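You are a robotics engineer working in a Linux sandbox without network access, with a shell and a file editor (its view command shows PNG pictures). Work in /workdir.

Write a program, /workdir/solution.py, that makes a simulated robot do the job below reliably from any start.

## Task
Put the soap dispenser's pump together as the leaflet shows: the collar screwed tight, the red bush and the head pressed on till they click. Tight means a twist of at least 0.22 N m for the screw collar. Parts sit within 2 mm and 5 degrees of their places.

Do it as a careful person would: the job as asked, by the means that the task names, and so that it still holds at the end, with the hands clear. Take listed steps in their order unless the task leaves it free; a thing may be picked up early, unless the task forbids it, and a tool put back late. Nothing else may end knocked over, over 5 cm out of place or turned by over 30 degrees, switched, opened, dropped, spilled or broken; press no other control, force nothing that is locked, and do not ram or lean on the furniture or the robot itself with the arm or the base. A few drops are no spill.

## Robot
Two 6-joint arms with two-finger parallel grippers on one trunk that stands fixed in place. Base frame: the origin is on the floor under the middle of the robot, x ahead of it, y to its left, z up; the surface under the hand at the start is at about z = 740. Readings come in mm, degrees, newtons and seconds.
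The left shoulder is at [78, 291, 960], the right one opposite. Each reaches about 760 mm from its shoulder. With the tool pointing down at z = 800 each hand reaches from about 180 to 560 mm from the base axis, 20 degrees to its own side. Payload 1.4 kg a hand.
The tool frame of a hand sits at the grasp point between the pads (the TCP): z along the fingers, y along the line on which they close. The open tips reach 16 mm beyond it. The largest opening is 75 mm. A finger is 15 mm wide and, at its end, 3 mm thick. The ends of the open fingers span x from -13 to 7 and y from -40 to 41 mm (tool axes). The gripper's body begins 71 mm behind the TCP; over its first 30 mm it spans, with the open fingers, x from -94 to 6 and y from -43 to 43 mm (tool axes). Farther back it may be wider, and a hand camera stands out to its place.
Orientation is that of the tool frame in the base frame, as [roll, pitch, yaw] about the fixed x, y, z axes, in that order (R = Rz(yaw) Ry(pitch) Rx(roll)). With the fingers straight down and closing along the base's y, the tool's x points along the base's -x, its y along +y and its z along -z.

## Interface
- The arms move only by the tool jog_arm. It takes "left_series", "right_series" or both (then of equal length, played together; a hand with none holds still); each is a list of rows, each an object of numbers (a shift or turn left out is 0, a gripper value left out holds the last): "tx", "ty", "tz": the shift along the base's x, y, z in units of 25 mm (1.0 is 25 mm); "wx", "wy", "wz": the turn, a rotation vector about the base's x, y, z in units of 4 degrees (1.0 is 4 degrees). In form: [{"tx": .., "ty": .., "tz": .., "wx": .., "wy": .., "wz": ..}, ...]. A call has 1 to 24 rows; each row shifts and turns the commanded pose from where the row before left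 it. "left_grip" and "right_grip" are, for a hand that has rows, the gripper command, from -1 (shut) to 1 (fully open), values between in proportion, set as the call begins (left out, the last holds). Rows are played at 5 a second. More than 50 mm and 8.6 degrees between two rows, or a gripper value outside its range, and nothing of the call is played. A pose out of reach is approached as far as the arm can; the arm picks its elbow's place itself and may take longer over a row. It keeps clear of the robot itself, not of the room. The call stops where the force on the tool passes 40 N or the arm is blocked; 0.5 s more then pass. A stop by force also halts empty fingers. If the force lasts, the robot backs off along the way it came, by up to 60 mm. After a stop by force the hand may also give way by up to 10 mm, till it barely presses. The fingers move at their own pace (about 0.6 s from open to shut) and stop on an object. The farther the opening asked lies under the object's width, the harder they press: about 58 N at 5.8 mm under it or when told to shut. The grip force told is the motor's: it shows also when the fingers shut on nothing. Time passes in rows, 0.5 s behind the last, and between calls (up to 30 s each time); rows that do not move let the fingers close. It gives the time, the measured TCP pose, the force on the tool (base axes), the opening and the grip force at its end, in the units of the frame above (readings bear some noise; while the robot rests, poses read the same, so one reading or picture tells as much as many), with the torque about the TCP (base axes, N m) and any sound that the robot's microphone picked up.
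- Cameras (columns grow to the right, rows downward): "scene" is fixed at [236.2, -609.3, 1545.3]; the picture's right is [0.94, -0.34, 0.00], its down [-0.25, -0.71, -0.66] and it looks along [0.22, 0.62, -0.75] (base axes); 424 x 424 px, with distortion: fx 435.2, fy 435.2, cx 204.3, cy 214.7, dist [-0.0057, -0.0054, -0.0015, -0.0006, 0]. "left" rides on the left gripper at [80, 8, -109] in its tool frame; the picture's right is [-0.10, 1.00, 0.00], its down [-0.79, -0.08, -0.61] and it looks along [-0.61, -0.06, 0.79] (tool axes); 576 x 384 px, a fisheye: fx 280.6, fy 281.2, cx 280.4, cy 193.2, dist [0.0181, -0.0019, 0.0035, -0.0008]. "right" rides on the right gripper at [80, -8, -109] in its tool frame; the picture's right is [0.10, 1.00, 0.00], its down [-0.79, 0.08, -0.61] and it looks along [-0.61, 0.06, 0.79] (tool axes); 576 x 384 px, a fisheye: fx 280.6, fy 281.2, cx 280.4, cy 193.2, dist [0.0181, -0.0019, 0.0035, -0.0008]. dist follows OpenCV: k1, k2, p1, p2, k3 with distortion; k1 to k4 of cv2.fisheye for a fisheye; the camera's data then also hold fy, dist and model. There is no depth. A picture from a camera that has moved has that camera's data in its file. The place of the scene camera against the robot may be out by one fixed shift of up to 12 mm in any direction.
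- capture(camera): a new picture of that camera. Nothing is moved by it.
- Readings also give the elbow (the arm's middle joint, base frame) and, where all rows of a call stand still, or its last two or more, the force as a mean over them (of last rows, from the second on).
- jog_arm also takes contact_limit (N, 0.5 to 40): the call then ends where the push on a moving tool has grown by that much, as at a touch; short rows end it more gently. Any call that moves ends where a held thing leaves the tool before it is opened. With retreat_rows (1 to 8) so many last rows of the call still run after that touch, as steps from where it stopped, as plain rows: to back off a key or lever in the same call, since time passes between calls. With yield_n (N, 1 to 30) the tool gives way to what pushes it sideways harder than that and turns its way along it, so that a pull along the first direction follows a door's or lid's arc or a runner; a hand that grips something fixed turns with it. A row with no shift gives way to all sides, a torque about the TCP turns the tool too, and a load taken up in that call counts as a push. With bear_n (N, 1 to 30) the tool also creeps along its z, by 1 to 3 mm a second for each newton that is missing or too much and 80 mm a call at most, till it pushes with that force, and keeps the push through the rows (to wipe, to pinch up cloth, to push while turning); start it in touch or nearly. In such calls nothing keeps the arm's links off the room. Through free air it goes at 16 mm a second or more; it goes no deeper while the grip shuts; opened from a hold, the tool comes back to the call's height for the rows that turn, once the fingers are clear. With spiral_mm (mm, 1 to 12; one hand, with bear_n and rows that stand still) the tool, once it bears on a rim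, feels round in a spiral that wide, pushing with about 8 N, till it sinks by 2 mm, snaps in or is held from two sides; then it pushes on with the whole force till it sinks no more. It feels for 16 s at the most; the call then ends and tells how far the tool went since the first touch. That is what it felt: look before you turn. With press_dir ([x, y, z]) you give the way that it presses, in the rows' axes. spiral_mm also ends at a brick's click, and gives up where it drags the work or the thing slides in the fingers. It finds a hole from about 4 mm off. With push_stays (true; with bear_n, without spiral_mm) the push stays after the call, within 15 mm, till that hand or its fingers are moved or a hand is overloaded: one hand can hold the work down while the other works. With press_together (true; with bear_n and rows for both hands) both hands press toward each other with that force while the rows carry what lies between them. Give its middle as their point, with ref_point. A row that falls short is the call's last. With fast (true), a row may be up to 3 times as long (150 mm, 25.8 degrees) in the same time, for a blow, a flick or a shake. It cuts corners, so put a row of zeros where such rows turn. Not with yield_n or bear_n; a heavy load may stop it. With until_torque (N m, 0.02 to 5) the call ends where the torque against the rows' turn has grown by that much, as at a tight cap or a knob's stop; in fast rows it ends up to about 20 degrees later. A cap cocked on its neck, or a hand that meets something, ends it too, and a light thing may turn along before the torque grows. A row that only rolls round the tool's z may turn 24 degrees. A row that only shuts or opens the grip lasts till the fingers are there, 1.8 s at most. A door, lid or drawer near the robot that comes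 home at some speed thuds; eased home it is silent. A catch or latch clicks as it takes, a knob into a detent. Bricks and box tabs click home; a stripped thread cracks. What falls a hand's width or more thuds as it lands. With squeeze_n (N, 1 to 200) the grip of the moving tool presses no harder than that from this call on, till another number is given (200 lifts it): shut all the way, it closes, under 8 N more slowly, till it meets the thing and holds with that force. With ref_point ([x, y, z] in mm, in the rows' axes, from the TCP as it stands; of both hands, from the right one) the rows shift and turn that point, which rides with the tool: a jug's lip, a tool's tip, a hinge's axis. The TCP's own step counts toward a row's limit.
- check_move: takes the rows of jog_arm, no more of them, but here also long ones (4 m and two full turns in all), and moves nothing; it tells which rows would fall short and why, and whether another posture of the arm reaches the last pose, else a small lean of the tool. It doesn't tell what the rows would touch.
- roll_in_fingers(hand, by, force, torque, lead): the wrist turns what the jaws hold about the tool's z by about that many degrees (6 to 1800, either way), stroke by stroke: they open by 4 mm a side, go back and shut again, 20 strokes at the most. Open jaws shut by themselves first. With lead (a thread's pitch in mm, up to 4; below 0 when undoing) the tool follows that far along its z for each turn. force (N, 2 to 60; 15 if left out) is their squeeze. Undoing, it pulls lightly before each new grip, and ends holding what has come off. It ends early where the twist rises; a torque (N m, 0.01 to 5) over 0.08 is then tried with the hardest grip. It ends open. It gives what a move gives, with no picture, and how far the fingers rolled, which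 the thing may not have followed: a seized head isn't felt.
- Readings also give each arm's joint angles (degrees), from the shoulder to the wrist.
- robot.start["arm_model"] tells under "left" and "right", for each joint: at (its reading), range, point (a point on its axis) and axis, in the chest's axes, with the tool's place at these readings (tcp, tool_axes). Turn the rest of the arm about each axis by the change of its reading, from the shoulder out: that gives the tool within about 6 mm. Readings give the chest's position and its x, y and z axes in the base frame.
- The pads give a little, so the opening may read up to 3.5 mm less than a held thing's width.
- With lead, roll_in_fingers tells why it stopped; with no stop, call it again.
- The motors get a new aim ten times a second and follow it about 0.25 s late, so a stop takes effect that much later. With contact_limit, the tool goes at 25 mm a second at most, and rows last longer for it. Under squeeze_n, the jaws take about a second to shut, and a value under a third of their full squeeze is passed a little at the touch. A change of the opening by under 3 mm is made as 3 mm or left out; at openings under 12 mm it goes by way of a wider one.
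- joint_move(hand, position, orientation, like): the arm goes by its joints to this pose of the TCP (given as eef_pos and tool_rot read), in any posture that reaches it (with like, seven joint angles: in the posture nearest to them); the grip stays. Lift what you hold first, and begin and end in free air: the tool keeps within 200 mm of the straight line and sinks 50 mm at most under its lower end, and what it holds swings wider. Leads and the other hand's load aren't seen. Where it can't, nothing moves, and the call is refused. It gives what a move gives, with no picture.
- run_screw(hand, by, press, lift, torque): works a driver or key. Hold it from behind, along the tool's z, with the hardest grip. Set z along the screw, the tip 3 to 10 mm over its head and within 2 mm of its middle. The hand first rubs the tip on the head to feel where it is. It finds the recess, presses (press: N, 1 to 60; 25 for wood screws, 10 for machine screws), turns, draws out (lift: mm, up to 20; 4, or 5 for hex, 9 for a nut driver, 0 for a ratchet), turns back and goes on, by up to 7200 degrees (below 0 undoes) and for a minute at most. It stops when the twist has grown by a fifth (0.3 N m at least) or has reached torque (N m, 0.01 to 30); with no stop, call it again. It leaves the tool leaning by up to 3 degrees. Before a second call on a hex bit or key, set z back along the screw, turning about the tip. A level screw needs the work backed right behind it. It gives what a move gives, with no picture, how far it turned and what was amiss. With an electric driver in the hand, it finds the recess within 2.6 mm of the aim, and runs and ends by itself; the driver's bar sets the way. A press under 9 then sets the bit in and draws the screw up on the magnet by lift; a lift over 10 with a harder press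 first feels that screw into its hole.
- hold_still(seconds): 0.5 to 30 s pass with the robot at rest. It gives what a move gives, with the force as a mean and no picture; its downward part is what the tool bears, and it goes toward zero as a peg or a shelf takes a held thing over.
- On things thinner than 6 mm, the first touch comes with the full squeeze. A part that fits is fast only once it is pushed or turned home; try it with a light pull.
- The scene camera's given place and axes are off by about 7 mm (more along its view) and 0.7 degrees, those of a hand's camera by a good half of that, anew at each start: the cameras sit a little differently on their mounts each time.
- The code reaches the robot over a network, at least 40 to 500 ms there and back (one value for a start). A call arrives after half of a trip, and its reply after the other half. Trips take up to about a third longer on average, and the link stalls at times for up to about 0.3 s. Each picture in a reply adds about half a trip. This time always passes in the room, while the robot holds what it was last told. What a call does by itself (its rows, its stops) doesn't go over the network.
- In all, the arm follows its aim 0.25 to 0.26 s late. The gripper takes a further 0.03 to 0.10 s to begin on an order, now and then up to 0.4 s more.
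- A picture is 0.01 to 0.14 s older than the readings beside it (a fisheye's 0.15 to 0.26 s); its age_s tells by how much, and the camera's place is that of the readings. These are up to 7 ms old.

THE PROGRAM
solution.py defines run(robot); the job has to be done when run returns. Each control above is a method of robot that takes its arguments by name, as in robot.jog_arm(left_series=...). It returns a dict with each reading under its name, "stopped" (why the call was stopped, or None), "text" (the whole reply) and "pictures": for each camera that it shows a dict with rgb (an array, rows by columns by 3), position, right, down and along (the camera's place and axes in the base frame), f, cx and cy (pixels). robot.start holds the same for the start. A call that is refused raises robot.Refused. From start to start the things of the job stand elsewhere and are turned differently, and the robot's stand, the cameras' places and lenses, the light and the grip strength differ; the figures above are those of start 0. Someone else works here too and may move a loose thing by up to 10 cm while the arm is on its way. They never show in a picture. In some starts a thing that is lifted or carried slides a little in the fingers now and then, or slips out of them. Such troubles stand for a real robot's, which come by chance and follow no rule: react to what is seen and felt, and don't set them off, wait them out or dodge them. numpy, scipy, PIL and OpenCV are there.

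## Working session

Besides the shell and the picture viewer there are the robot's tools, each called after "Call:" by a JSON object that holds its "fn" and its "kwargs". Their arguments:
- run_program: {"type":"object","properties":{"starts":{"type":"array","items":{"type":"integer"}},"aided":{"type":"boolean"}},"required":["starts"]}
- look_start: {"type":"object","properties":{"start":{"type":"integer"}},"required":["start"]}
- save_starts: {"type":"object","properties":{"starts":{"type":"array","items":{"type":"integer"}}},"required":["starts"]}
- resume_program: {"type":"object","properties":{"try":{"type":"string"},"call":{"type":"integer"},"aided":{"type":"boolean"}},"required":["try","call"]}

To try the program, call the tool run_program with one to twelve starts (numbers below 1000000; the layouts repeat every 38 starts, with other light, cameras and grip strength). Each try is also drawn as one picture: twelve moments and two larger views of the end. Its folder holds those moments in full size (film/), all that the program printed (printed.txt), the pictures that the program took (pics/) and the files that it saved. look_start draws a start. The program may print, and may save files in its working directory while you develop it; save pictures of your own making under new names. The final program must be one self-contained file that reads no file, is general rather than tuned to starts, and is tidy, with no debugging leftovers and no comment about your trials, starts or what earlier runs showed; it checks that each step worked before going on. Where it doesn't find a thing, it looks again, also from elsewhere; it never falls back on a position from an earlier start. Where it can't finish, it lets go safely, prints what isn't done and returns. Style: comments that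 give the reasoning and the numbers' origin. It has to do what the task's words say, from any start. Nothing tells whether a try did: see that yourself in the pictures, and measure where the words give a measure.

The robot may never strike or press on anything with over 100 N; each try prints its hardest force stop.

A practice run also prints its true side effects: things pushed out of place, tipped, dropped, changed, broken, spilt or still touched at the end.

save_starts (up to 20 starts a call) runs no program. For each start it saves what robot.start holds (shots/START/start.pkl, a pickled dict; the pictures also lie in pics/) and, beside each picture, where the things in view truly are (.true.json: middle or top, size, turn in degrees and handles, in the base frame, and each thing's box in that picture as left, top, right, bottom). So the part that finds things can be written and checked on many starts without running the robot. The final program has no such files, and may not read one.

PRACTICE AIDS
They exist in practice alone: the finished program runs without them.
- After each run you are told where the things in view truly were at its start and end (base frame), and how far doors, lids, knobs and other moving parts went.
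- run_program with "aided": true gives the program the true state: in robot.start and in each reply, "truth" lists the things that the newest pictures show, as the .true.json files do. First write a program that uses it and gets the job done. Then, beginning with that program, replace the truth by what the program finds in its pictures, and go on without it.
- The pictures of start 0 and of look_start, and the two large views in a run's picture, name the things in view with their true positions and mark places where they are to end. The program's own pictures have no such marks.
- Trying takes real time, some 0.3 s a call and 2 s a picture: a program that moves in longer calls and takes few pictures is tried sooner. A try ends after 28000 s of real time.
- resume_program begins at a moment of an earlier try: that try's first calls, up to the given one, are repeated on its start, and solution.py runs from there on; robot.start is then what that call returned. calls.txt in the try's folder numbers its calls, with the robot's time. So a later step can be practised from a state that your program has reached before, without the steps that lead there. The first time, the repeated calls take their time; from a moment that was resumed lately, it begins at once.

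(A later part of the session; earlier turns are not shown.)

```bash
cd /workdir && cat src/f_arm.py src/g_room.py
```

```text
# ======================================================================================
# Moving an arm.
# ======================================================================================

class Trouble(Exception):
    """A step didn't work; the text says how."""


# Friction stops each motor this far short of its aim, give or take SCATTER (degrees).
DEAD_BAND = np.array([0.19, 0.48, 0.40, 0.28, 0.31, 0.25])
SCATTER = 0.13
STIFFNESS = np.array([80, 80, 80, 10, 10, 10])      # N m a radian, from pressing on the table
OPEN = 75.0


def between(A, B, share):
    """The pose part of the way from A to B, on a straight line."""
    return nudge(A, share * gap(A, B))


def ramp_to(a, b, pace, turning=6.5):
    """Even steps from one posture to another: `pace` mm and `turning` degrees of the tool at most."""
    tools = links(a + (b - a) * np.linspace(0, 1, 5)[:, None])[:, 6]
    steps = np.array([gap(A, B) for A, B in zip(tools, tools[1:])])
    count = int(4 * max(norm(steps[:, :3]).max() / pace, norm(steps[:, 3:]).max() / turning, np.abs(b - a).max() / 40)) + 1
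    return a + (b - a) * np.arange(1, count + 1)[:, None] / count


class Arm:
    """Moves are planned in the motors' angles and handed over as rows of tool steps, so that each
    joint's dead band can be made up for by itself."""

    def __init__(self, side, robot, belief):
        self.side, self.robot, self.belief = side, robot, belief
        self.other, self.grey, self.clicked = None, None, False
        self.load, self.width = None, 0     # what the fingers hold, and how wide it is there
        self.note(robot.start)
        self.aim = self.q.copy()        # where the motors were last told to go
        self.sag = np.zeros(6)          # how far the bottle's weight holds the motors back
        self.shy = 0.0                  # further room that the robot has asked for between the arms

    @property
    def q(self):
        return self.belief.motors[self.side]

    @property
    def tool(self):
        return self.belief.at(self.side)

    def note(self, reply):
        """Takes the readings of a reply.  The joint angles are rounded to 0.1 degree, which is
        0.7 mm at the tool, so they are refined by the tool's and the elbow's readings."""
        side, mirror = self.side, 1 if self.side == 'right' else -1
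        a = reply[side + '_joint angles']
        rough = np.array([mirror * a[0], a[1], a[3], a[4], mirror * (a[5] - 90), mirror * a[6]])
        roll, pitch, yaw = reply[side + '_tool_rot']
        read = pose(np.subtract(reply[side + '_eef_pos'], SHOULDERS[side]),
                    turn(yaw * EZ) @ turn(pitch * EY) @ turn(roll * EX))
        elbow = np.subtract(reply[side + '_elbow'], SHOULDERS[side])

        def misses(step):
            frames = links(rough + step)
            off = gap(read, frames[6])
            return np.r_[step / 0.04, off[:3] / 0.1, off[3:] / 0.04, (frames[2, :3, 3] - elbow) / 0.1]

        self.belief.move(side, rough - np.linalg.lstsq(slopes(misses, 6), misses(np.zeros(6)), rcond=None)[0])
        self.opening = reply[side + '_grip_width']
        self.force = np.array(reply.get(side + '_mean force', reply[side + '_wrist_force']))
        self.clicked |= 'snap' in str(reply.get('heard'))
        self.reply = reply

    def motors_for(self, T):
        """The motors' angles that truly put the tool at T (or a stack); NaN where none do."""
        true = joints_for(inverse(self.belief.values[self.side + ' base']) @ T)
        q = true
        for _ in range(2):
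            q = q + true - self.belief.true_joints(self.side, q)
        return np.where(((q > RANGES[:, 0]) & (q < RANGES[:, 1])).all(-1, keepdims=True), q, np.nan)

    def frames(self, q):
        return self.belief.values[self.side + ' base'] @ links(self.belief.true_joints(self.side, q))

    def play(self, aims, opening=None, **options):
        """Sends the motors through the aims, one a row.  Returns whether `until_torque` stopped it;
        any other stop is a trouble."""
        if opening is not None:
            options[self.side + '_grip'] = float(np.clip(2 * opening / OPEN - 1, -1, 1))
        aims = [q for a, b in zip([self.aim, *aims], aims) for q in ramp_to(a, b, 44, 7.5)]
        for first in range(0, len(aims), 24):
            batch = np.array([self.aim, *aims[first:first + 24]])
            tools = links(batch)[:, 6]
            steps = [np.r_[(B - A)[:3, 3] / 25, turn_vector(B[:3, :3] @ A[:3, :3].T) / 4]
                     for A, B in zip(tools, tools[1:])]
            rows = [dict(zip(('tx', 'ty', 'tz', 'wx', 'wy', 'wz'), step.tolist())) for step in steps]
            try:
                self.note(self.robot.jog_arm(**{self.side + '_series': rows}, **options))
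            except self.robot.Refused as refusal:
                raise Trouble('a move was refused: %s' % refusal)
            self.aim = batch[-1]
            # After a stop, or a row that fell short, the robot's own aim is about where the arm is.
            why = self.reply['stopped'] or 'short by' in self.reply['text'] and 'a pose was out of reach'
            if why:
                self.aim = self.q
                self.shy += 3 * ('the other arm' in self.reply['text'])
                if 'torque grew' in why:
                    return True
                raise Trouble(why.split(';')[0])
        return False

    def relax(self):
        """Stops pushing on whatever the hand touches."""
        self.play([self.q + self.sag] * 3)

    def make_up(self, short):
        """The robot adds up the steps to an aim of its own, which drifts from ours by some millimetres.
        That shows in what the motors fall short by, unless the bottle's weight is the cause."""
        if self.load == 'bottle':
            self.sag = self.sag + np.clip(0.5 * short, -1, 1)
        else:
            self.aim = self.aim - 0.3 * np.clip(short, -0.5, 0.5)

    def strain_for(self, q, push, twist=0.0):
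        """How far beyond the postures q the motors must aim to push the load straight down with
        `push` N, and to twist it clockwise with `twist` N m.  Aiming lower would not do: the
        wrist is so much softer than the arm that the hand would swerve."""
        point = self.belief.values[self.load][:3, 3] if self.load else 15 * EZ
        levers = adjoint(pose(-point)) @ joint_levers(q)
        down = -self.frames(q)[6, 2, :3]
        return np.degrees((np.degrees(push * down @ levers[:3]) / 1000 + twist * down @ levers[3:]) / STIFFNESS)

    def follow(self, path, pace=30.0, free=True, push=0.0, **options):
        """Goes through motor angles, `pace` mm a row at most, leading each joint by its dead band.
        Unless it is meant to touch something, the arm has to get there."""
        aims = []
        for a, b in zip([self.q, *path], path):
            way = np.clip((b - a) / 0.1, -1, 1)
            aims += [q + self.sag + way * DEAD_BAND + (push and self.strain_for(q, push)) for q in ramp_to(a, b, pace)]
        stopped = self.play(aims + aims[-1:], **options)
        if free:
            short = path[-1] - self.q
            missed = (joint_levers(self.q) @ short) / (2 if self.load == 'bottle' else 1)
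            if norm(missed[:3]) > 18 or norm(missed[3:]) > 4:
                log('SHORT', self.side, path[-1], self.q, self.other.q)
                self.relax()
                self.aim = self.q + self.sag
                raise Trouble('the %s arm fell short of its aim' % self.side)
            self.make_up(short * (np.abs(b - a) > 0.3))
        return stopped

    def straight(self, goal, start=None):
        """Motor angles along the straight line to the tool pose `goal`."""
        start = self.tool if start is None else start
        step = gap(start, goal)
        count = int(max(norm(step[:3]) / 10, norm(step[3:]) / 5)) + 1
        return self.motors_for(np.array([between(start, goal, k / count) for k in range(1, count + 1)]))

    def line(self, goal, pace=15.0, **options):
        path = self.straight(goal)
        if np.isnan(path).any():
            raise Trouble('a straight move leaves the reach of the arm')
        return self.follow(path, pace, **options)

    def step_joints(self, change):
        """A small move of some joints, while the others rest in the middle of their dead bands."""
        way, start = np.sign(change), self.q
        change = change + (way * SLACK + self.belief.slack[self.side]) * (way != 0)
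        aim = start + change + self.sag + way * DEAD_BAND
        self.play([(self.aim + aim) / 2, aim])
        self.make_up(start + change - self.q)

    def settle(self, goal, tip, across=0.4, along=1.0, tilt=1.0, axis=EZ, tries=10):
        """Brings the tool's point `tip` to where it is in the pose `goal`, within tolerances across
        and along an axis of the room.  Every joint that moves adds its scatter, so each step
        takes the few joints that promise the least error.  Returns whether it got there."""
        to_axis = swing(axis, EZ)
        for attempt in range(tries + 1):
            T = self.tool
            into = to_axis @ T[:3, :3]
            weigh = np.diag(1 / np.array([across, across, along, tilt, tilt, 5 * tilt]))
            weigh = weigh @ np.kron(np.eye(2), into) @ adjoint(pose(-tip))
            miss = weigh @ gap(T, goal)
            if max(norm(miss[:2]), abs(miss[2]), norm(miss[3:])) < 1:
                return True
            if attempt == tries:
                return False
            levers, best = weigh @ joint_levers(self.q), (np.inf, None)
            for chosen in (np.arange(1, 64)[:, None] >> np.arange(6)) % 2 > 0:
                A, change = levers[:, chosen], np.zeros(6)
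                change[chosen] = np.linalg.solve(A.T @ A + 1e-3 * np.eye(chosen.sum()), A.T @ miss)
                # Scatter counts half: an unlucky step can be taken again.
                cost = norm(miss - levers @ change) ** 2 + 0.5 * SCATTER ** 2 * np.sum(A * A)
                best = min(best, (cost, change), key=lambda option: option[0])
            self.step_joints(best[1])

    def fingers(self, opening, squeeze=None):
        options = {} if squeeze is None else {'squeeze_n': squeeze}
        self.play([self.aim] * (1 if squeeze is None else 6), opening, **options)

    def photo(self):
        picture = self.robot.capture(camera=self.side)['pictures'][self.side]
        return self.develop(picture)

    def develop(self, picture):
        """A View that also remembers who took it, and in which posture."""
        view = View(picture, self.grey)
        view.arm, view.q = self, self.q
        view.hands = gripper(self.opening), (gripper(self.other.opening), self.other.tool)
        return view


# ======================================================================================
# Keeping clear: the arms as balls, against the things as the belief has them.
# ======================================================================================

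STAND = [box('grey', (-200, 165), (-380, 380), (0, 905), 200)] + [
    cup('grey', 75, 0, 895, 1020, (x, y, 0)) for x, y, _ in SHOULDERS.values()]
FAR = 40.0          # clearances are told up to this
LOT = np.random.default_rng(0)


def finger_balls(opening):
    """Balls (x, y, z, radius) that fill the two fingers, in the tool's frame."""
    balls = []
    for z in (14.5, 12, 9, 5, 0, -6, -13, -22, -33, -46):
        radius = np.interp(z, (-58, -13, 16), (11, 3.1, 1.3))
        near, far = np.interp(z, (-58, 16), (9.5, 7)) - radius, np.interp(z, (-58, 16), (-68, -5.5)) + radius
        y = opening / 2 + radius + np.interp(z, (-58, 16), (2, 0))
        for x in np.linspace(near, far, int((near - far) / max(2 * radius, 4)) + 2):
            balls += [(x, y, z, radius), (x, -y, z, radius)]
    return np.array(balls)


def arm_balls(side, opening):
    """Balls round an arm, by link.  The hand has the fingers, their roots, the plate that these run on,
    the motor and the camera on its bracket.  The balls are a little larger than what they stand for."""
    roots = [(x, y, -63, 13.5) for x in np.linspace(-84, -1, 7) for y in (opening / 2 + 15, -opening / 2 - 15)]
    plate = [(x, y, -85, 19) for x in np.linspace(-79, -9, 4) for y in np.linspace(-29, 29, 4)]
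    motor = [(-44, 0, -115, 38), (-44, 0, -145, 40)]
    camera = [(x, MOUNTS[side][1, 3], z, radius) for x, z, radius in ((84, -113, 26), (55, -128, 12), (30, -130, 12), (5, -130, 12))]
    return {1: np.array([(0, 0, z, 50) for z in (180, 220)]),
            2: np.array([(0, 0, z, 48) for z in (0, 65, 130, 190, 252)]),
            4: np.array([(0, 0, 0, 44), (-38, 0, 0, 38), (-72, 0, 0, 38)]),
            6: np.vstack([finger_balls(opening), roots, plate, motor, camera])}


def load_balls(name):
    """Balls round a carried thing, in its own frame."""
    balls = []
    for solid in SHAPES[name]:
        if isinstance(solid, Round):
            ends = min(solid.radius / 2, (solid.high - solid.low) / 2)
            heights = np.linspace(solid.low + ends, solid.high - ends, int((solid.high - solid.low) / 10) + 2)
            balls += [(0, 0, z, solid.radius) for z in heights]
        else:
            balls += [(*corner, 3) for corner in solid.corners]
    return np.array(balls)


def placed_balls(arm, q, opening, with_load, as_read=False):
    """Centres (posture, ball, xyz) and radii of an arm's balls for a stack of postures: where they
    truly are, or where the robot takes them to be."""
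    frames, sets = pose(SHOULDERS[arm.side]) @ links(q) if as_read else arm.frames(q), arm_balls(arm.side, opening)
    if with_load and arm.load:
        balls = load_balls(arm.load)
        sets[6] = np.vstack([sets[6], np.c_[carry(arm.belief.values[arm.load], balls[:, :3]), balls[:, 3]]])
    centres = [np.einsum('nij,mj->nmi', frames[:, k, :3, :3], balls[:, :3]) + frames[:, k, None, :3, 3]
               for k, balls in sets.items()]
    return np.concatenate(centres, 1), np.concatenate([balls[:, 3] for balls in sets.values()])


def ball_clearance(centres, radii, bodies):
    """The least distance, for each row of balls, to the bodies [(solids, pose)]."""
    out = np.full(centres.shape[:2], FAR)
    radii = np.broadcast_to(radii, out.shape)
    for solids, T in bodies:
        back = inverse(T)
        for solid in solids:
            near = norm(centres - carry(T, solid.middle)) < solid.extent + radii + FAR
            if near.any():
                out[near] = np.minimum(out[near], solid.distance(carry(back, centres[near])) - radii[near])
    return out.min(1)


def standing(belief, skip=()):
    """The things that aren't in a hand, as (solids, pose)."""
    return [(SHAPES[name], belief.at(name)) for name in SHAPES if {None, *SIDES, *skip}.isdisjoint(belief.chain(name))]


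def clearance(arm, q, opening=None, skip=(), with_load=False, mind_other=True):
    """How far the arm stays from everything, in each of a stack of postures (-FAR if NaN)."""
    out, real = np.full(len(q), -FAR), ~np.isnan(q).any(1)
    opening = arm.opening if opening is None else opening
    if real.any():
        centres, radii = placed_balls(arm, q[real], opening, with_load)
        least = np.minimum((centres[..., 2] - radii).min(1) - TABLE,
                           ball_clearance(centres, radii, standing(arm.belief, skip) + [(STAND, np.eye(4))]))
        out[real] = np.minimum(least, apart(arm, q[real], opening, arm.other.q[None], None, with_load) if mind_other else FAR)
    return out


def apart(arm, q, opening, others, other_opening=None, with_load=False):
    """How far the arm, in each of the postures q, stays from the other arm in all the postures
    `others`; without an opening given, the other one is as it is, load and all.  The robot stops
    an arm that by its own readings would meet the other behind the hand, so that counts too."""
    def placed(as_read):
        return (placed_balls(arm, q, opening, with_load, as_read),
                placed_balls(arm.other, others, other_opening or arm.other.opening, not other_opening, as_read))

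    def least(ours, theirs, mine=None, yours=None):
        gaps = cdist(ours[0][:, :mine].reshape(-1, 3), theirs[0][:, :yours].reshape(-1, 3)) - np.tile(theirs[1][:yours], len(others))
        return (gaps.min(1).reshape(len(q), -1) - ours[1][:mine]).min(1)

    read, behind = placed(True), sum(len(balls) for link, balls in arm_balls(arm.side, OPEN).items() if link < 6)
    guarded = np.minimum(least(*read, mine=behind), least(*read, yours=behind))
    return np.minimum(least(*placed(False)), guarded - arm.shy - arm.other.shy)


def route(arm, goal, room=14.0):
    """Postures that take the arm and its load to the posture `goal`, `room` mm clear of everything
    (less close to either end, if it begins or ends in a tight place).  None if there is no way."""
    ends = np.array([arm.q, goal])
    tight, tools = clearance(arm, ends, with_load=True), arm.frames(ends)[:, 6]

    def clear(q):
        away = norm(arm.frames(q)[:, 6, None, :3, 3] - tools[:, :3, 3])
        return clearance(arm, q, with_load=True) >= np.minimum(room, (tight - 1.5 + 0.1 * away).min(1))

    def free(a, b):
        q = a + (b - a) * np.linspace(0, 1, int(np.abs(b - a).max() / 1.2) + 2)[:, None]
        return clear(np.vstack([q[1:3], q[::7], q[-3:]])).all() and clear(q).all()

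    if tight[1] < 0:
        return None
    if free(*ends):
        return [goal]
    # Stops on the way: drawn up or back from either end, and scattered round the ends and home.
    # The shortest way over them is tried, and a leg that proves blocked is struck out.
    drawn = np.array([shifted(T, d * way) for T in tools for d in (20, 50, 90, 140)
                      for way in (EZ, -T[:3, 2], unit(EZ - T[:3, 2]))])
    raised = [q + (0, -lift, fold, lift - fold, 0, 0) for q in ends for lift, fold in ((10, 0), (20, 0), (25, 20), (40, 30))]
    scattered = LOT.normal([*ends, HOME[arm.side]], (20, 12, 15, 20, 20, 20), (40, 3, 6))
    stops = np.clip(np.vstack([arm.motors_for(drawn), raised, HOME[arm.side], *scattered]), *RANGES.T)
    stops = np.vstack([ends, stops[clear(stops)]])
    legs, tried = cdist(*[stops * (1, 1, 0.8, 0.5, 0.4, 0.15)] * 2) ** 1.2 + 8, set()
    while len(tried) < 400:
        before = dijkstra(legs, indices=1, return_predecessors=True)[1]
        way = [0]
        while before[way[-1]] >= 0:
            way.append(before[way[-1]])
        if way[-1] != 1:
            return None
        for a, b in zip(way, way[1:]):
            if (a, b) not in tried:
                tried.add((a, b))
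                if not free(stops[a], stops[b]):
                    legs[a, b] = legs[b, a] = np.inf
                    break
        else:
            return list(stops[way[1:]])
    return None


def bearing(arm, point):
    """The direction of a point from an arm's shoulder."""
    x, y, _ = point - SHOULDERS[arm.side]
    return np.degrees(np.arctan2(y, x))


def hand_turn(heading, pitch):
    """The hand with its fingers down, then swung forward by `pitch`, seen to face `heading`."""
    return turn(heading * EZ) @ turn(-pitch * EY) @ np.diag([-1.0, 1, -1])


# Where an arm waits: above its own side of the table, clear of the middle.
HOME = {side: joints_for(pose((250, 40 * sign, 60), hand_turn(0, 15))) for side, sign in zip(SIDES, (1, -1))}


def travel(arm, goal, pace=35.0, opening=None):
    """Takes the arm to a posture by a free way; there the fingers go to `opening`.  If there is no
    way, the other arm goes home first; failing that, a narrower way will do."""
    if np.isnan(goal).any():
        raise Trouble('a place is out of reach of the %s arm' % arm.side)
    if norm(goal - arm.q) > 1.5:
        path = route(arm, goal)
        if path is None:
            away = route(arm.other, HOME[arm.other.side])
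            if away is not None:
                arm.other.follow(away, pace)
            path = route(arm, goal) or route(arm, goal, 7.0)
        if path is None:
            raise Trouble('no free way for the %s arm' % arm.side)
        arm.follow(path, pace)
    if opening is not None and abs(opening - arm.opening) > 2:
        arm.fingers(opening)


def make_way(arm, postures):
    """Sends the other arm home if it is near where this one is going."""
    if apart(arm, postures, OPEN, arm.other.q[None], with_load=True).min() < 35:
        travel(arm.other, HOME[arm.other.side])
```

```bash
cd /workdir && cat src/h_eyes.py src/l_screw.py src/m_job.py
```

```text
# ======================================================================================
# Looking: pictures go into the belief.
# ======================================================================================

def sight_blockers(arm, camera, skip=()):
    """Everything that may stand in the way of a camera at this pose, in its frame."""
    belief, back = arm.belief, inverse(camera)
    things = [(SHAPES[name], belief.at(name)) for name in SHAPES if belief.chain(name)[-1] and name not in skip]
    return [(solids, back @ T) for solids, T in things + [(gripper(arm.other.opening), arm.other.tool)]] + [
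        (gripper(arm.opening), inverse(belief.values[arm.side + ' mount']))]


def landmarks(belief, but=None):
    return [name for name in ('long', 'short', 'bottle') if belief.frames.get(name) == 'room' and name != but]


def learn_mount(arm, view):
    """The fingers' outline tells how the camera sits on the hand.  Only their ends are alike."""
    belief = arm.belief
    seen = belief.fixed(np.eye(4)).seen_from(belief.own(arm.side + ' mount'))
    fit = Fit(view, gripper(arm.opening), seen.T, belief.doubt(seen),
              trusted=lambda rows: (rows[:, 2] > -44) & on_rim(rows) & (np.abs(rows[:, 2] + 12.9) > 0.01))
    if fit.share > 0.6:
        belief.learn(seen, fit.info, fit.pull)
    return fit


def fit_thing(arm, view, name, noise=0.0):
    belief = arm.belief
    camera = belief.camera(arm.side)
    seen = belief.where(name).seen_from(camera)
    blockers = sight_blockers(arm, camera.T, [name])
    return seen, Fit(view, SHAPES[name], seen.T, belief.doubt(seen) + noise, blockers)


def shift_noise(belief, name):
    """How far a thing may have shifted unnoticed: in the fingers, on the bottle or over the table."""
    frame, middle = belief.frames[name], pose(SHAPES[name][0].middle)
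    if frame != 'room':
        return adjoint(middle) @ (spread(4, 4, 4, 9, 9, 9) if frame in SIDES else spread(1, 1, 3, 3, 3, 9)) @ adjoint(middle).T
    A = adjoint(middle @ pose(R=belief.at(name)[:3, :3].T))
    return A @ spread(6, 6, 0.2, 0.3, 0.3, 5) @ A.T


def look(arm, names, view=None, steady=()):
    """Takes a picture and learns from each of the named things that is found about where the belief
    has it.  Returns name: True (found), False (in sight, but not there) or None (out of sight)."""
    view, found, belief = view or arm.photo(), {}, arm.belief
    for name in names:
        seen, fit = fit_thing(arm, view, name)
        if name not in steady and fit.count >= 15 and (fit.share < 0.75 or fit.surprise > 4):
            noise = shift_noise(belief, name)
            _, wider = fit_thing(arm, view, name, noise)
            if wider.share > max(0.65, fit.share + (0.08 if fit.surprise < 4 else -0.05)):
                belief.loosen(name, noise)
                fit = wider
        found[name] = None if fit.count < 15 else bool(fit.share > 0.6 and fit.surprise < 4)
        if found[name]:
            belief.learn(seen, fit.info, fit.pull)
    return found


def table_grey(picture):
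    """The table's colour in this camera: the commonest near-grey where the table should be."""
    view = View(picture, (100, 100, 100))
    camera = pose(picture['position'], np.c_[picture['right'], picture['down'], picture['along']])
    spots = np.array([(x, y, TABLE) for x in range(220, 640, 8) for y in range(-450, 450, 8)])
    pixels = view.pixel(carry(inverse(camera), spots))
    # The gripper fills the lower middle of the picture.
    pixels = pixels[view.shows(pixels) & (pixels[:, 1] < 150 + 0.4 * np.abs(pixels[:, 0] - 280))]
    colours = sample(view.rgb, pixels[None])[0] + 1
    grey = np.median(colours, 0)
    for _ in range(3):
        ratio = np.log(colours / grey)
        grey = np.median(colours[(np.ptp(ratio, axis=1) < 0.12) & (np.abs(ratio.mean(1)) < 0.4)], 0)
    return grey


def vantage(arm, points, headings, best_heading, distances, dips, bodies=(), avoid=None):
    """A posture from which the arm's camera sees all the points past its own fingers and past the
    bodies.  `headings` and `dips` are directions of sight to choose from; `avoid` holds postures
    of the other arm to keep clear of."""
    middle, mount = np.mean(points, 0), arm.belief.values[arm.side + ' mount']
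    options = np.array([(h, dip, d, aside, pitch) for h in headings for dip in dips for d in distances
                        for aside in (-40, -25, 0, 25, 40) for pitch in range(45 - dip, 90 - dip, 10)], float)
    turns = {key: hand_turn(*key) for key in {(h + aside, pitch) for h, _, _, aside, pitch in options}}
    tools = np.tile(np.eye(4), (len(options), 1, 1))
    tools[:, :3, :3] = [turns[h + aside, pitch] for h, _, _, aside, pitch in options]
    h, dip = np.radians(options[:, :2].T)
    sight = np.c_[np.cos(h) * np.cos(dip), np.sin(h) * np.cos(dip), -np.sin(dip)]
    tools[:, :3, 3] = middle - options[:, 2:3] * sight - tools[:, :3, :3] @ mount[:3, 3]
    q = arm.motors_for(tools)
    cost = (options[:, 2] / 10 + np.abs(options[:, 0] - best_heading) / 5 + np.abs(options[:, 1] - np.median(dips)) / 5
            + np.abs(options[:, 3]) / 25 + np.abs(q[:, 4]) / 40)
    hand = [(gripper(OPEN), np.eye(4))]
    for k in np.argsort(cost)[:np.isfinite(cost).sum()]:
        local = carry(inverse(tools[k]), points)
        seen = unit(carry(inverse(mount), local))
        # The picture spans 39 degrees up and down and 57 to the sides.
        if (np.abs(seen[:, :2]) > (0.75, 0.56)).any() or hidden(local, mount[:3, 3], hand).any():
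            continue
        if hidden(points, carry(tools[k], mount[:3, 3]), bodies).any():
            continue
        if any(clearance(arm, q[k:k + 1], opening, mind_other=False)[0] < 16 for opening in (OPEN, arm.opening)):
            continue
        if avoid is None or all(apart(arm, q[k:k + 1], opening, avoid)[0] > 20 for opening in (OPEN, arm.opening)):
            return q[k]
    return None


# ======================================================================================
# Screwing the collar down.
# ======================================================================================

STACK = ['bottle', *SEATS][:-1]
WIDE = 52           # the opening with which the fingers swing back round the collar


def collar_grips(arm, centre, headings, pitches):
    """Postures with the fingers round the collar.  Their tips stay at one height while it sinks."""
    foot = np.r_[centre[:2], TABLE]
    return arm.motors_for(np.array([shifted(hand_on(143, *lean), foot) for lean in np.broadcast(headings, pitches)]))


def longest_run(good):
    edges = np.flatnonzero(np.diff(np.r_[0, good, 0])).reshape(-1, 2)
    return np.arange(*max(edges, key=np.ptp, default=(0, 0)))


def plan_screwing(arm, foot):
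    """For a bottle that stands at `foot`: how the other hand can hold its body, and which way and
    how far this one can then turn the collar.  Returns (cost, the turning arm, the holding hand's
    pose, its way back, the stroke's headings, the turning hand's pitch), or just (inf,)."""
    holder = arm.other
    holds = np.array([shifted(hand_on(floor, bearing(holder, foot) + h, pitch), foot) for h in range(-180, 180, 15)
                      for pitch, floor in ((74, 80), (78, 86), (82, 92), (67, 70), (-70, 80), (-80, 92))])
    backs = -50 * unit(holds[:, :3, 2] * (1, 1, 0))
    drawn = holds.copy()
    drawn[:, :3, 3] += backs
    q = np.array([holder.motors_for(holds), holder.motors_for(drawn)])
    room = np.min([clearance(holder, stage, OPEN, STACK, mind_other=False) for stage in q], 0)
    headings, best = bearing(arm, foot) + np.arange(130, -131, -5), (np.inf,)
    for pitch in (15, 25, 35):
        grips = collar_grips(arm, foot, headings, pitch)
        usable = clearance(arm, grips, WIDE, STACK, mind_other=False) > 10
        for k in np.flatnonzero(room > 4):
            gaps = apart(arm, np.nan_to_num(grips), WIDE, q[0, k][None], 62)
            for margin in (8, 14):
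                run = longest_run(usable & (gaps > margin))
                cost = 60 / (len(run) + 0.01) + strain(q[:, k]).max() / 4 + max(12 - room[k], 0) / 3 + (margin < 10)
                if len(run) > 7 and cost < best[0]:
                    best = cost, arm, holds[k], backs[k], headings[run], pitch
    return best


def hold_bottle(holder, hold, back):
    belief = holder.belief
    planned = belief.at('bottle')[:3, 3]
    holder.fingers(OPEN)
    travel(holder, holder.motors_for(shifted(hold, back)))
    for away in (back / 2, 0):
        look(holder, ['bottle'])
        goal = shifted(hold, belief.at('bottle')[:3, 3] - planned + away)
        holder.line(goal)
    holder.settle(goal, 10 * EZ, across=1.0, along=2, tilt=1.5)
    holder.fingers(0, 50)
    log('   holding', holder.opening)
    if abs(holder.opening - 59) > 4:
        raise Trouble('the fingers did not close on the bottle')


def twist(arm):
    """The clockwise twist that an arm's motors put on the collar, and the least of it that the other's take up."""
    return arm.reply[arm.side + '_moment'][2], -arm.reply[arm.other.side + '_moment'][2]


def tighten(arm, room):
    """Winds up the twist, for `room` degrees at most.  Returns whether it reached the mark."""
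    arm.fingers(0, 55)
    start = arm.q
    for want in (0.5, 0.7, 0.8, 0.9) + (1.0,) * 8 + (1.2,) * 8:
        arm.play([arm.q + arm.strain_for(arm.q, 5, want)] * 3)
        log('   tighten', want, twist(arm), (arm.q - start)[5])
        if twist(arm)[0] > 0.48 and twist(arm)[1] > 0.3:
            return True
        if norm(gap(arm.frames(start)[6], arm.tool)[3:]) > room:
            break
    return False


def swing_round(arm, path, end):
    here = norm(path - arm.q).argmin()
    arm.follow(path[np.linspace(here, end, abs(end - here) + 1).round().astype(int)])


def screw(arms):
    """One hand holds the bottle, as it would spin on the table at 0.2 N m; the other turns."""
    belief = arms[0].belief
    foot = belief.at('bottle')[:3, 3]
    plan = min((plan_screwing(arm, foot) for arm in arms), key=lambda plan: plan[0])
    if len(plan) == 1:
        raise Trouble('no room for a hand on the bottle')
    _, arm, hold, back, headings, pitch = plan
    log('screw', plan[0], arm.side, headings[[0, -1]], pitch)
    above = arm.motors_for(shifted(arm.frames(collar_grips(arm, foot, headings, pitch))[:, 6], 60 * EZ))
    entry = np.argmin(np.nan_to_num(strain(above), nan=np.inf))
    travel(arm.other, HOME[arm.other.side])
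    travel(arm, above[entry])
    if not look(arm, ['collar', 'bottle'])['collar']:
        raise BottleMoved
    hold_bottle(arm.other, hold, back)
    path = collar_grips(arm, belief.at('collar')[:3, 3], headings, pitch)
    arm.line(arm.frames(path[entry])[6], opening=WIDE)
    for stroke in range(1500 // int(np.ptp(headings)) + 3):
        swing_round(arm, path, 0)
        if stroke < 3:
            look(arm, ['collar', 'bottle'])
            path = collar_grips(arm, belief.at('collar')[:3, 3], headings, pitch)
        arm.settle(arm.frames(path[0])[6], 13 * EZ, across=1.2, along=2, tilt=2)
        arm.fingers(0, 20)
        if abs(arm.opening - 40) > 3:
            raise Trouble('the fingers did not close on the collar')
        stopped = arm.follow(path[1:-4], free=False, push=5, until_torque=0.15)
        log('   stroke', stopped, twist(arm))
        tight = (stopped or twist(arm)[0] > 0.2) and tighten(arm, 20)
        arm.relax()
        arm.fingers(WIDE)
        if tight:
            break
    else:
        raise Trouble('the collar does not get tight')
    swing_round(arm, path, entry)
    arm.line(shifted(arm.tool, 55 * EZ))
    arm.other.fingers(OPEN)
    arm.other.line(shifted(arm.other.tool, back))
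    belief.loosen('bottle', spread(3, 3, 0, 0, 0, 10))
    # Screwed home, the collar's foot is at 129 mm; resting on the thread's start, it was at 135.
    stand_on_axis(belief, 'collar', 131, 3)
    found = [look(eye, ['bottle', 'collar'])['collar'] for eye in arms]
    log('   collar', found, belief.values['collar'][:3, 3])
    return not any(found) or belief.values['collar'][2, 3] < 132.5


# ======================================================================================
# The job.
# ======================================================================================

def get_bearings(arms):
    """Finds the boards, the leaflet and the parts."""
    views = []
    for arm in arms:
        picture = arm.robot.start['pictures'][arm.side]
        arm.grey = table_grey(picture)
        views.append(arm.develop(picture))
        learn_mount(arm, views[-1])
    for aside in (0, 12, -12):
        views += survey(arms, aside)
        try:
            find_boards(arms, views)
        except Trouble:
            continue
        arms[0].belief.put('leaflet', find_leaflet(views), spread(5, 25, 0.1, 0.1, 0.1, 2))
        search(views)
        return True
    raise Trouble('the drying boards are not to be found')


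def gaps_at(belief, spots, names):
    """How far each spot on the table is from the nearest of the things."""
    points = np.insert(spots, 2, TABLE + 6, -1)
    return np.min([solid.distance(carry(inverse(belief.at(name)), points)) for name in names
                   if belief.frames.get(name) == 'room' for solid in SHAPES[name]] + [np.full(len(spots), 999)], 0)


def free_spot(arm):
    """A place in easy reach with room all round, well away from the bottle."""
    spots = square(np.arange(-400, 501, 10.0))
    spots = spots[(spots[:, 0] > 290) & (np.abs(spots[:, 1]) < 400)]
    cost = (norm(spots - (370, 0.7 * SHOULDERS[arm.side][1])) + 5 * np.maximum(70 - gaps_at(arm.belief, spots, SHAPES), 0)
            + 5 * np.maximum(120 - gaps_at(arm.belief, spots, ['bottle']), 0))
    return spots[cost.argmin()]


def station_costs(belief, spots):
    """The bottle is best stood midway between the arms, where both hands reach it from many sides,
    with room for them between it and the boards and parts."""
    boards, parts = gaps_at(belief, spots, BOARDS), gaps_at(belief, spots, SEATS)
    return (norm((spots - (355, 0)) * (1.3, 1)) + 3 * np.maximum(75 - parts, 0) + 2 * np.maximum(60 - boards, 0)
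            + 1000 * (boards < 38) + 1000 * (parts < 40))


def choose_station(arms):
    """Where the pump is to be put together, or None if the bottle stands well enough as it is."""
    belief = arms[0].belief
    T = belief.at('bottle')
    spots = np.vstack([T[:2, 3], square(np.arange(-140, 141, 10.0)) + (440, 0)])
    cost = station_costs(belief, spots)
    cost[0] += -50 if belief.frames['bottle'] == 'room' and T[2, 2] > 0.99 and T[2, 3] < TABLE + 4 else np.inf
    for _ in range(12):
        k = cost.argmin()
        plans = [plan_screwing(arm, np.r_[spots[k], TABLE])[0] for arm in arms]
        log('station', spots[k], cost[k], plans)
        if min(plans) < 9:
            return spots[k] if k else None
        cost[norm(spots - spots[k]) < 25] = np.inf
    raise Trouble('no room on the table to work on the bottle')


def holder(arms):
    return next((arm for arm in arms if arm.load), None)


def take(arms, name):
    """The arm that holds a thing fit to be put in.  It is picked up and passed on as need be."""
    belief = arms[0].belief
    for _ in range(6):
        arm = holder(arms)
        if arm is None:
            if belief.frames.get(name) != 'bottle':
                locate(arms, name)
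            arm = pick(arms, name)
        seen = sees_load(arm)
        if seen and held_well(arm):
            return arm
        if not (seen and hand_over(arm)):
            set_down(arm, free_spot(arm))
    raise Trouble('the %s is not to be held the right way' % name)


def place_bottle(arms):
    """Returns whether the bottle stands where both hands can work on it; if not, moves it there."""
    belief, arm = arms[0].belief, holder(arms)
    if not (arm and arm.load == 'bottle'):
        locate(arms, 'bottle')
    for name in SEATS:
        if belief.frames.get(name) == 'bottle':
            belief.loosen(name, spread(1, 1, 0.3, 1, 1, 1))
    spot = choose_station(arms)
    if spot is not None:
        if arm and arm.load != 'bottle':
            set_down(arm, free_spot(arm))
        if not holder(arms):
            pick(arms, 'bottle')
        set_down(take(arms, 'bottle'), spot)
    return spot is None


def put_in(arms, name):
    """One go at putting a part in, from wherever it is.  Returns whether it then sits in its place."""
    belief = arms[0].belief
    if belief.frames.get(name) in ('bottle', None) and seated(arms, name):
        return True
    for arm in arms:
        arm.clicked = False
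    if name in PRESSED and belief.frames.get(name) == 'bottle' and belief.values[name][2, 3] < SEATS[name].free + 1.5:
        arm = take_hold(arms, name)
    else:
        arm = take(arms, name)
        insert(arm)
    if name in PRESSED:
        press(arm)
    release(arm, 'bottle', np.zeros((6, 6)), 60 if name in ('bush', 'collar') else 30)
    return seated([arm.other, arm], name)


def back_off(arm):
    """Takes a hand out of touch.  One with a load goes straight up; an empty one opens first."""
    belief = arm.belief
    arm.relax()
    if arm.load and arm.opening < min(arm.width / 2, arm.width - 4):
        log('   lost', arm.load, arm.opening)
        belief.forget(arm.load)
        arm.load, arm.sag = None, np.zeros(6)
    if arm.load:
        foot = belief.at(arm.load)[:3, 3]
        tops = [carry(belief.at(name), 2 * middle_of(name)) for name in ('bottle', *SEATS) if belief.chain(name)[-1] == 'room']
        clear = max([top[2] for top in tops if norm((top - foot)[:2]) < 12] + [TABLE + rise_for(arm.load)]) + 12
        arm.line(shifted(arm.tool, max(clear - foot[2], 5) * EZ), 8)
    elif clearance(arm, arm.q[None])[0] < 12:
        arm.fingers(min(arm.opening + 12, OPEN))
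        arm.line(backed(arm.tool, 30))


def attempt(step, *details):
    """Does a step that may fail without harm."""
    try:
        step(*details)
    except Trouble as trouble:
        log('   attempt', step.__name__, trouble)


def unload(arms):
    for arm in arms:
        if arm.load:
            attempt(set_down, arm, free_spot(arm))


def persist(arms, step, *details):
    """Does a step till it has worked.  After a trouble the hands back off; every third time a
    load is put down, to be gripped anew."""
    why = 'it does not end up in its place'
    for go in range(1, 11):
        try:
            if step(arms, *details):
                return
        except Trouble as trouble:
            log('TROUBLE', details, trouble)
            why = str(trouble)
            for arm in arms:
                attempt(back_off, arm)
            if isinstance(trouble, BottleMoved):
                persist(arms, place_bottle)
            if go % 3 == 0:
                unload(arms)
    raise Trouble(why)


def run(robot):
    belief = Belief(SHAPES)
    arms = [Arm(side, robot, belief) for side in SIDES]
    arms[0].other, arms[1].other = arms[1], arms[0]
    steps = [('put the %s in' % name, put_in, name) for name in SEATS]
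    steps.insert(-1, ('screw the collar tight', screw))
    steps[:0] = [('find the things', get_bearings), ('stand the bottle in reach', place_bottle)]
    try:
        while steps:
            persist(arms, *steps[0][1:])
            del steps[0]
        print('The pump is put together.')
    except Trouble as trouble:
        print('Gave up, as %s.  Not done: %s.' % (trouble, '; '.join(step[0] for step in steps)))
        unload(arms)
    for arm in arms:
        attempt(travel, arm, HOME[arm.side], 35, None if arm.load else OPEN)
```

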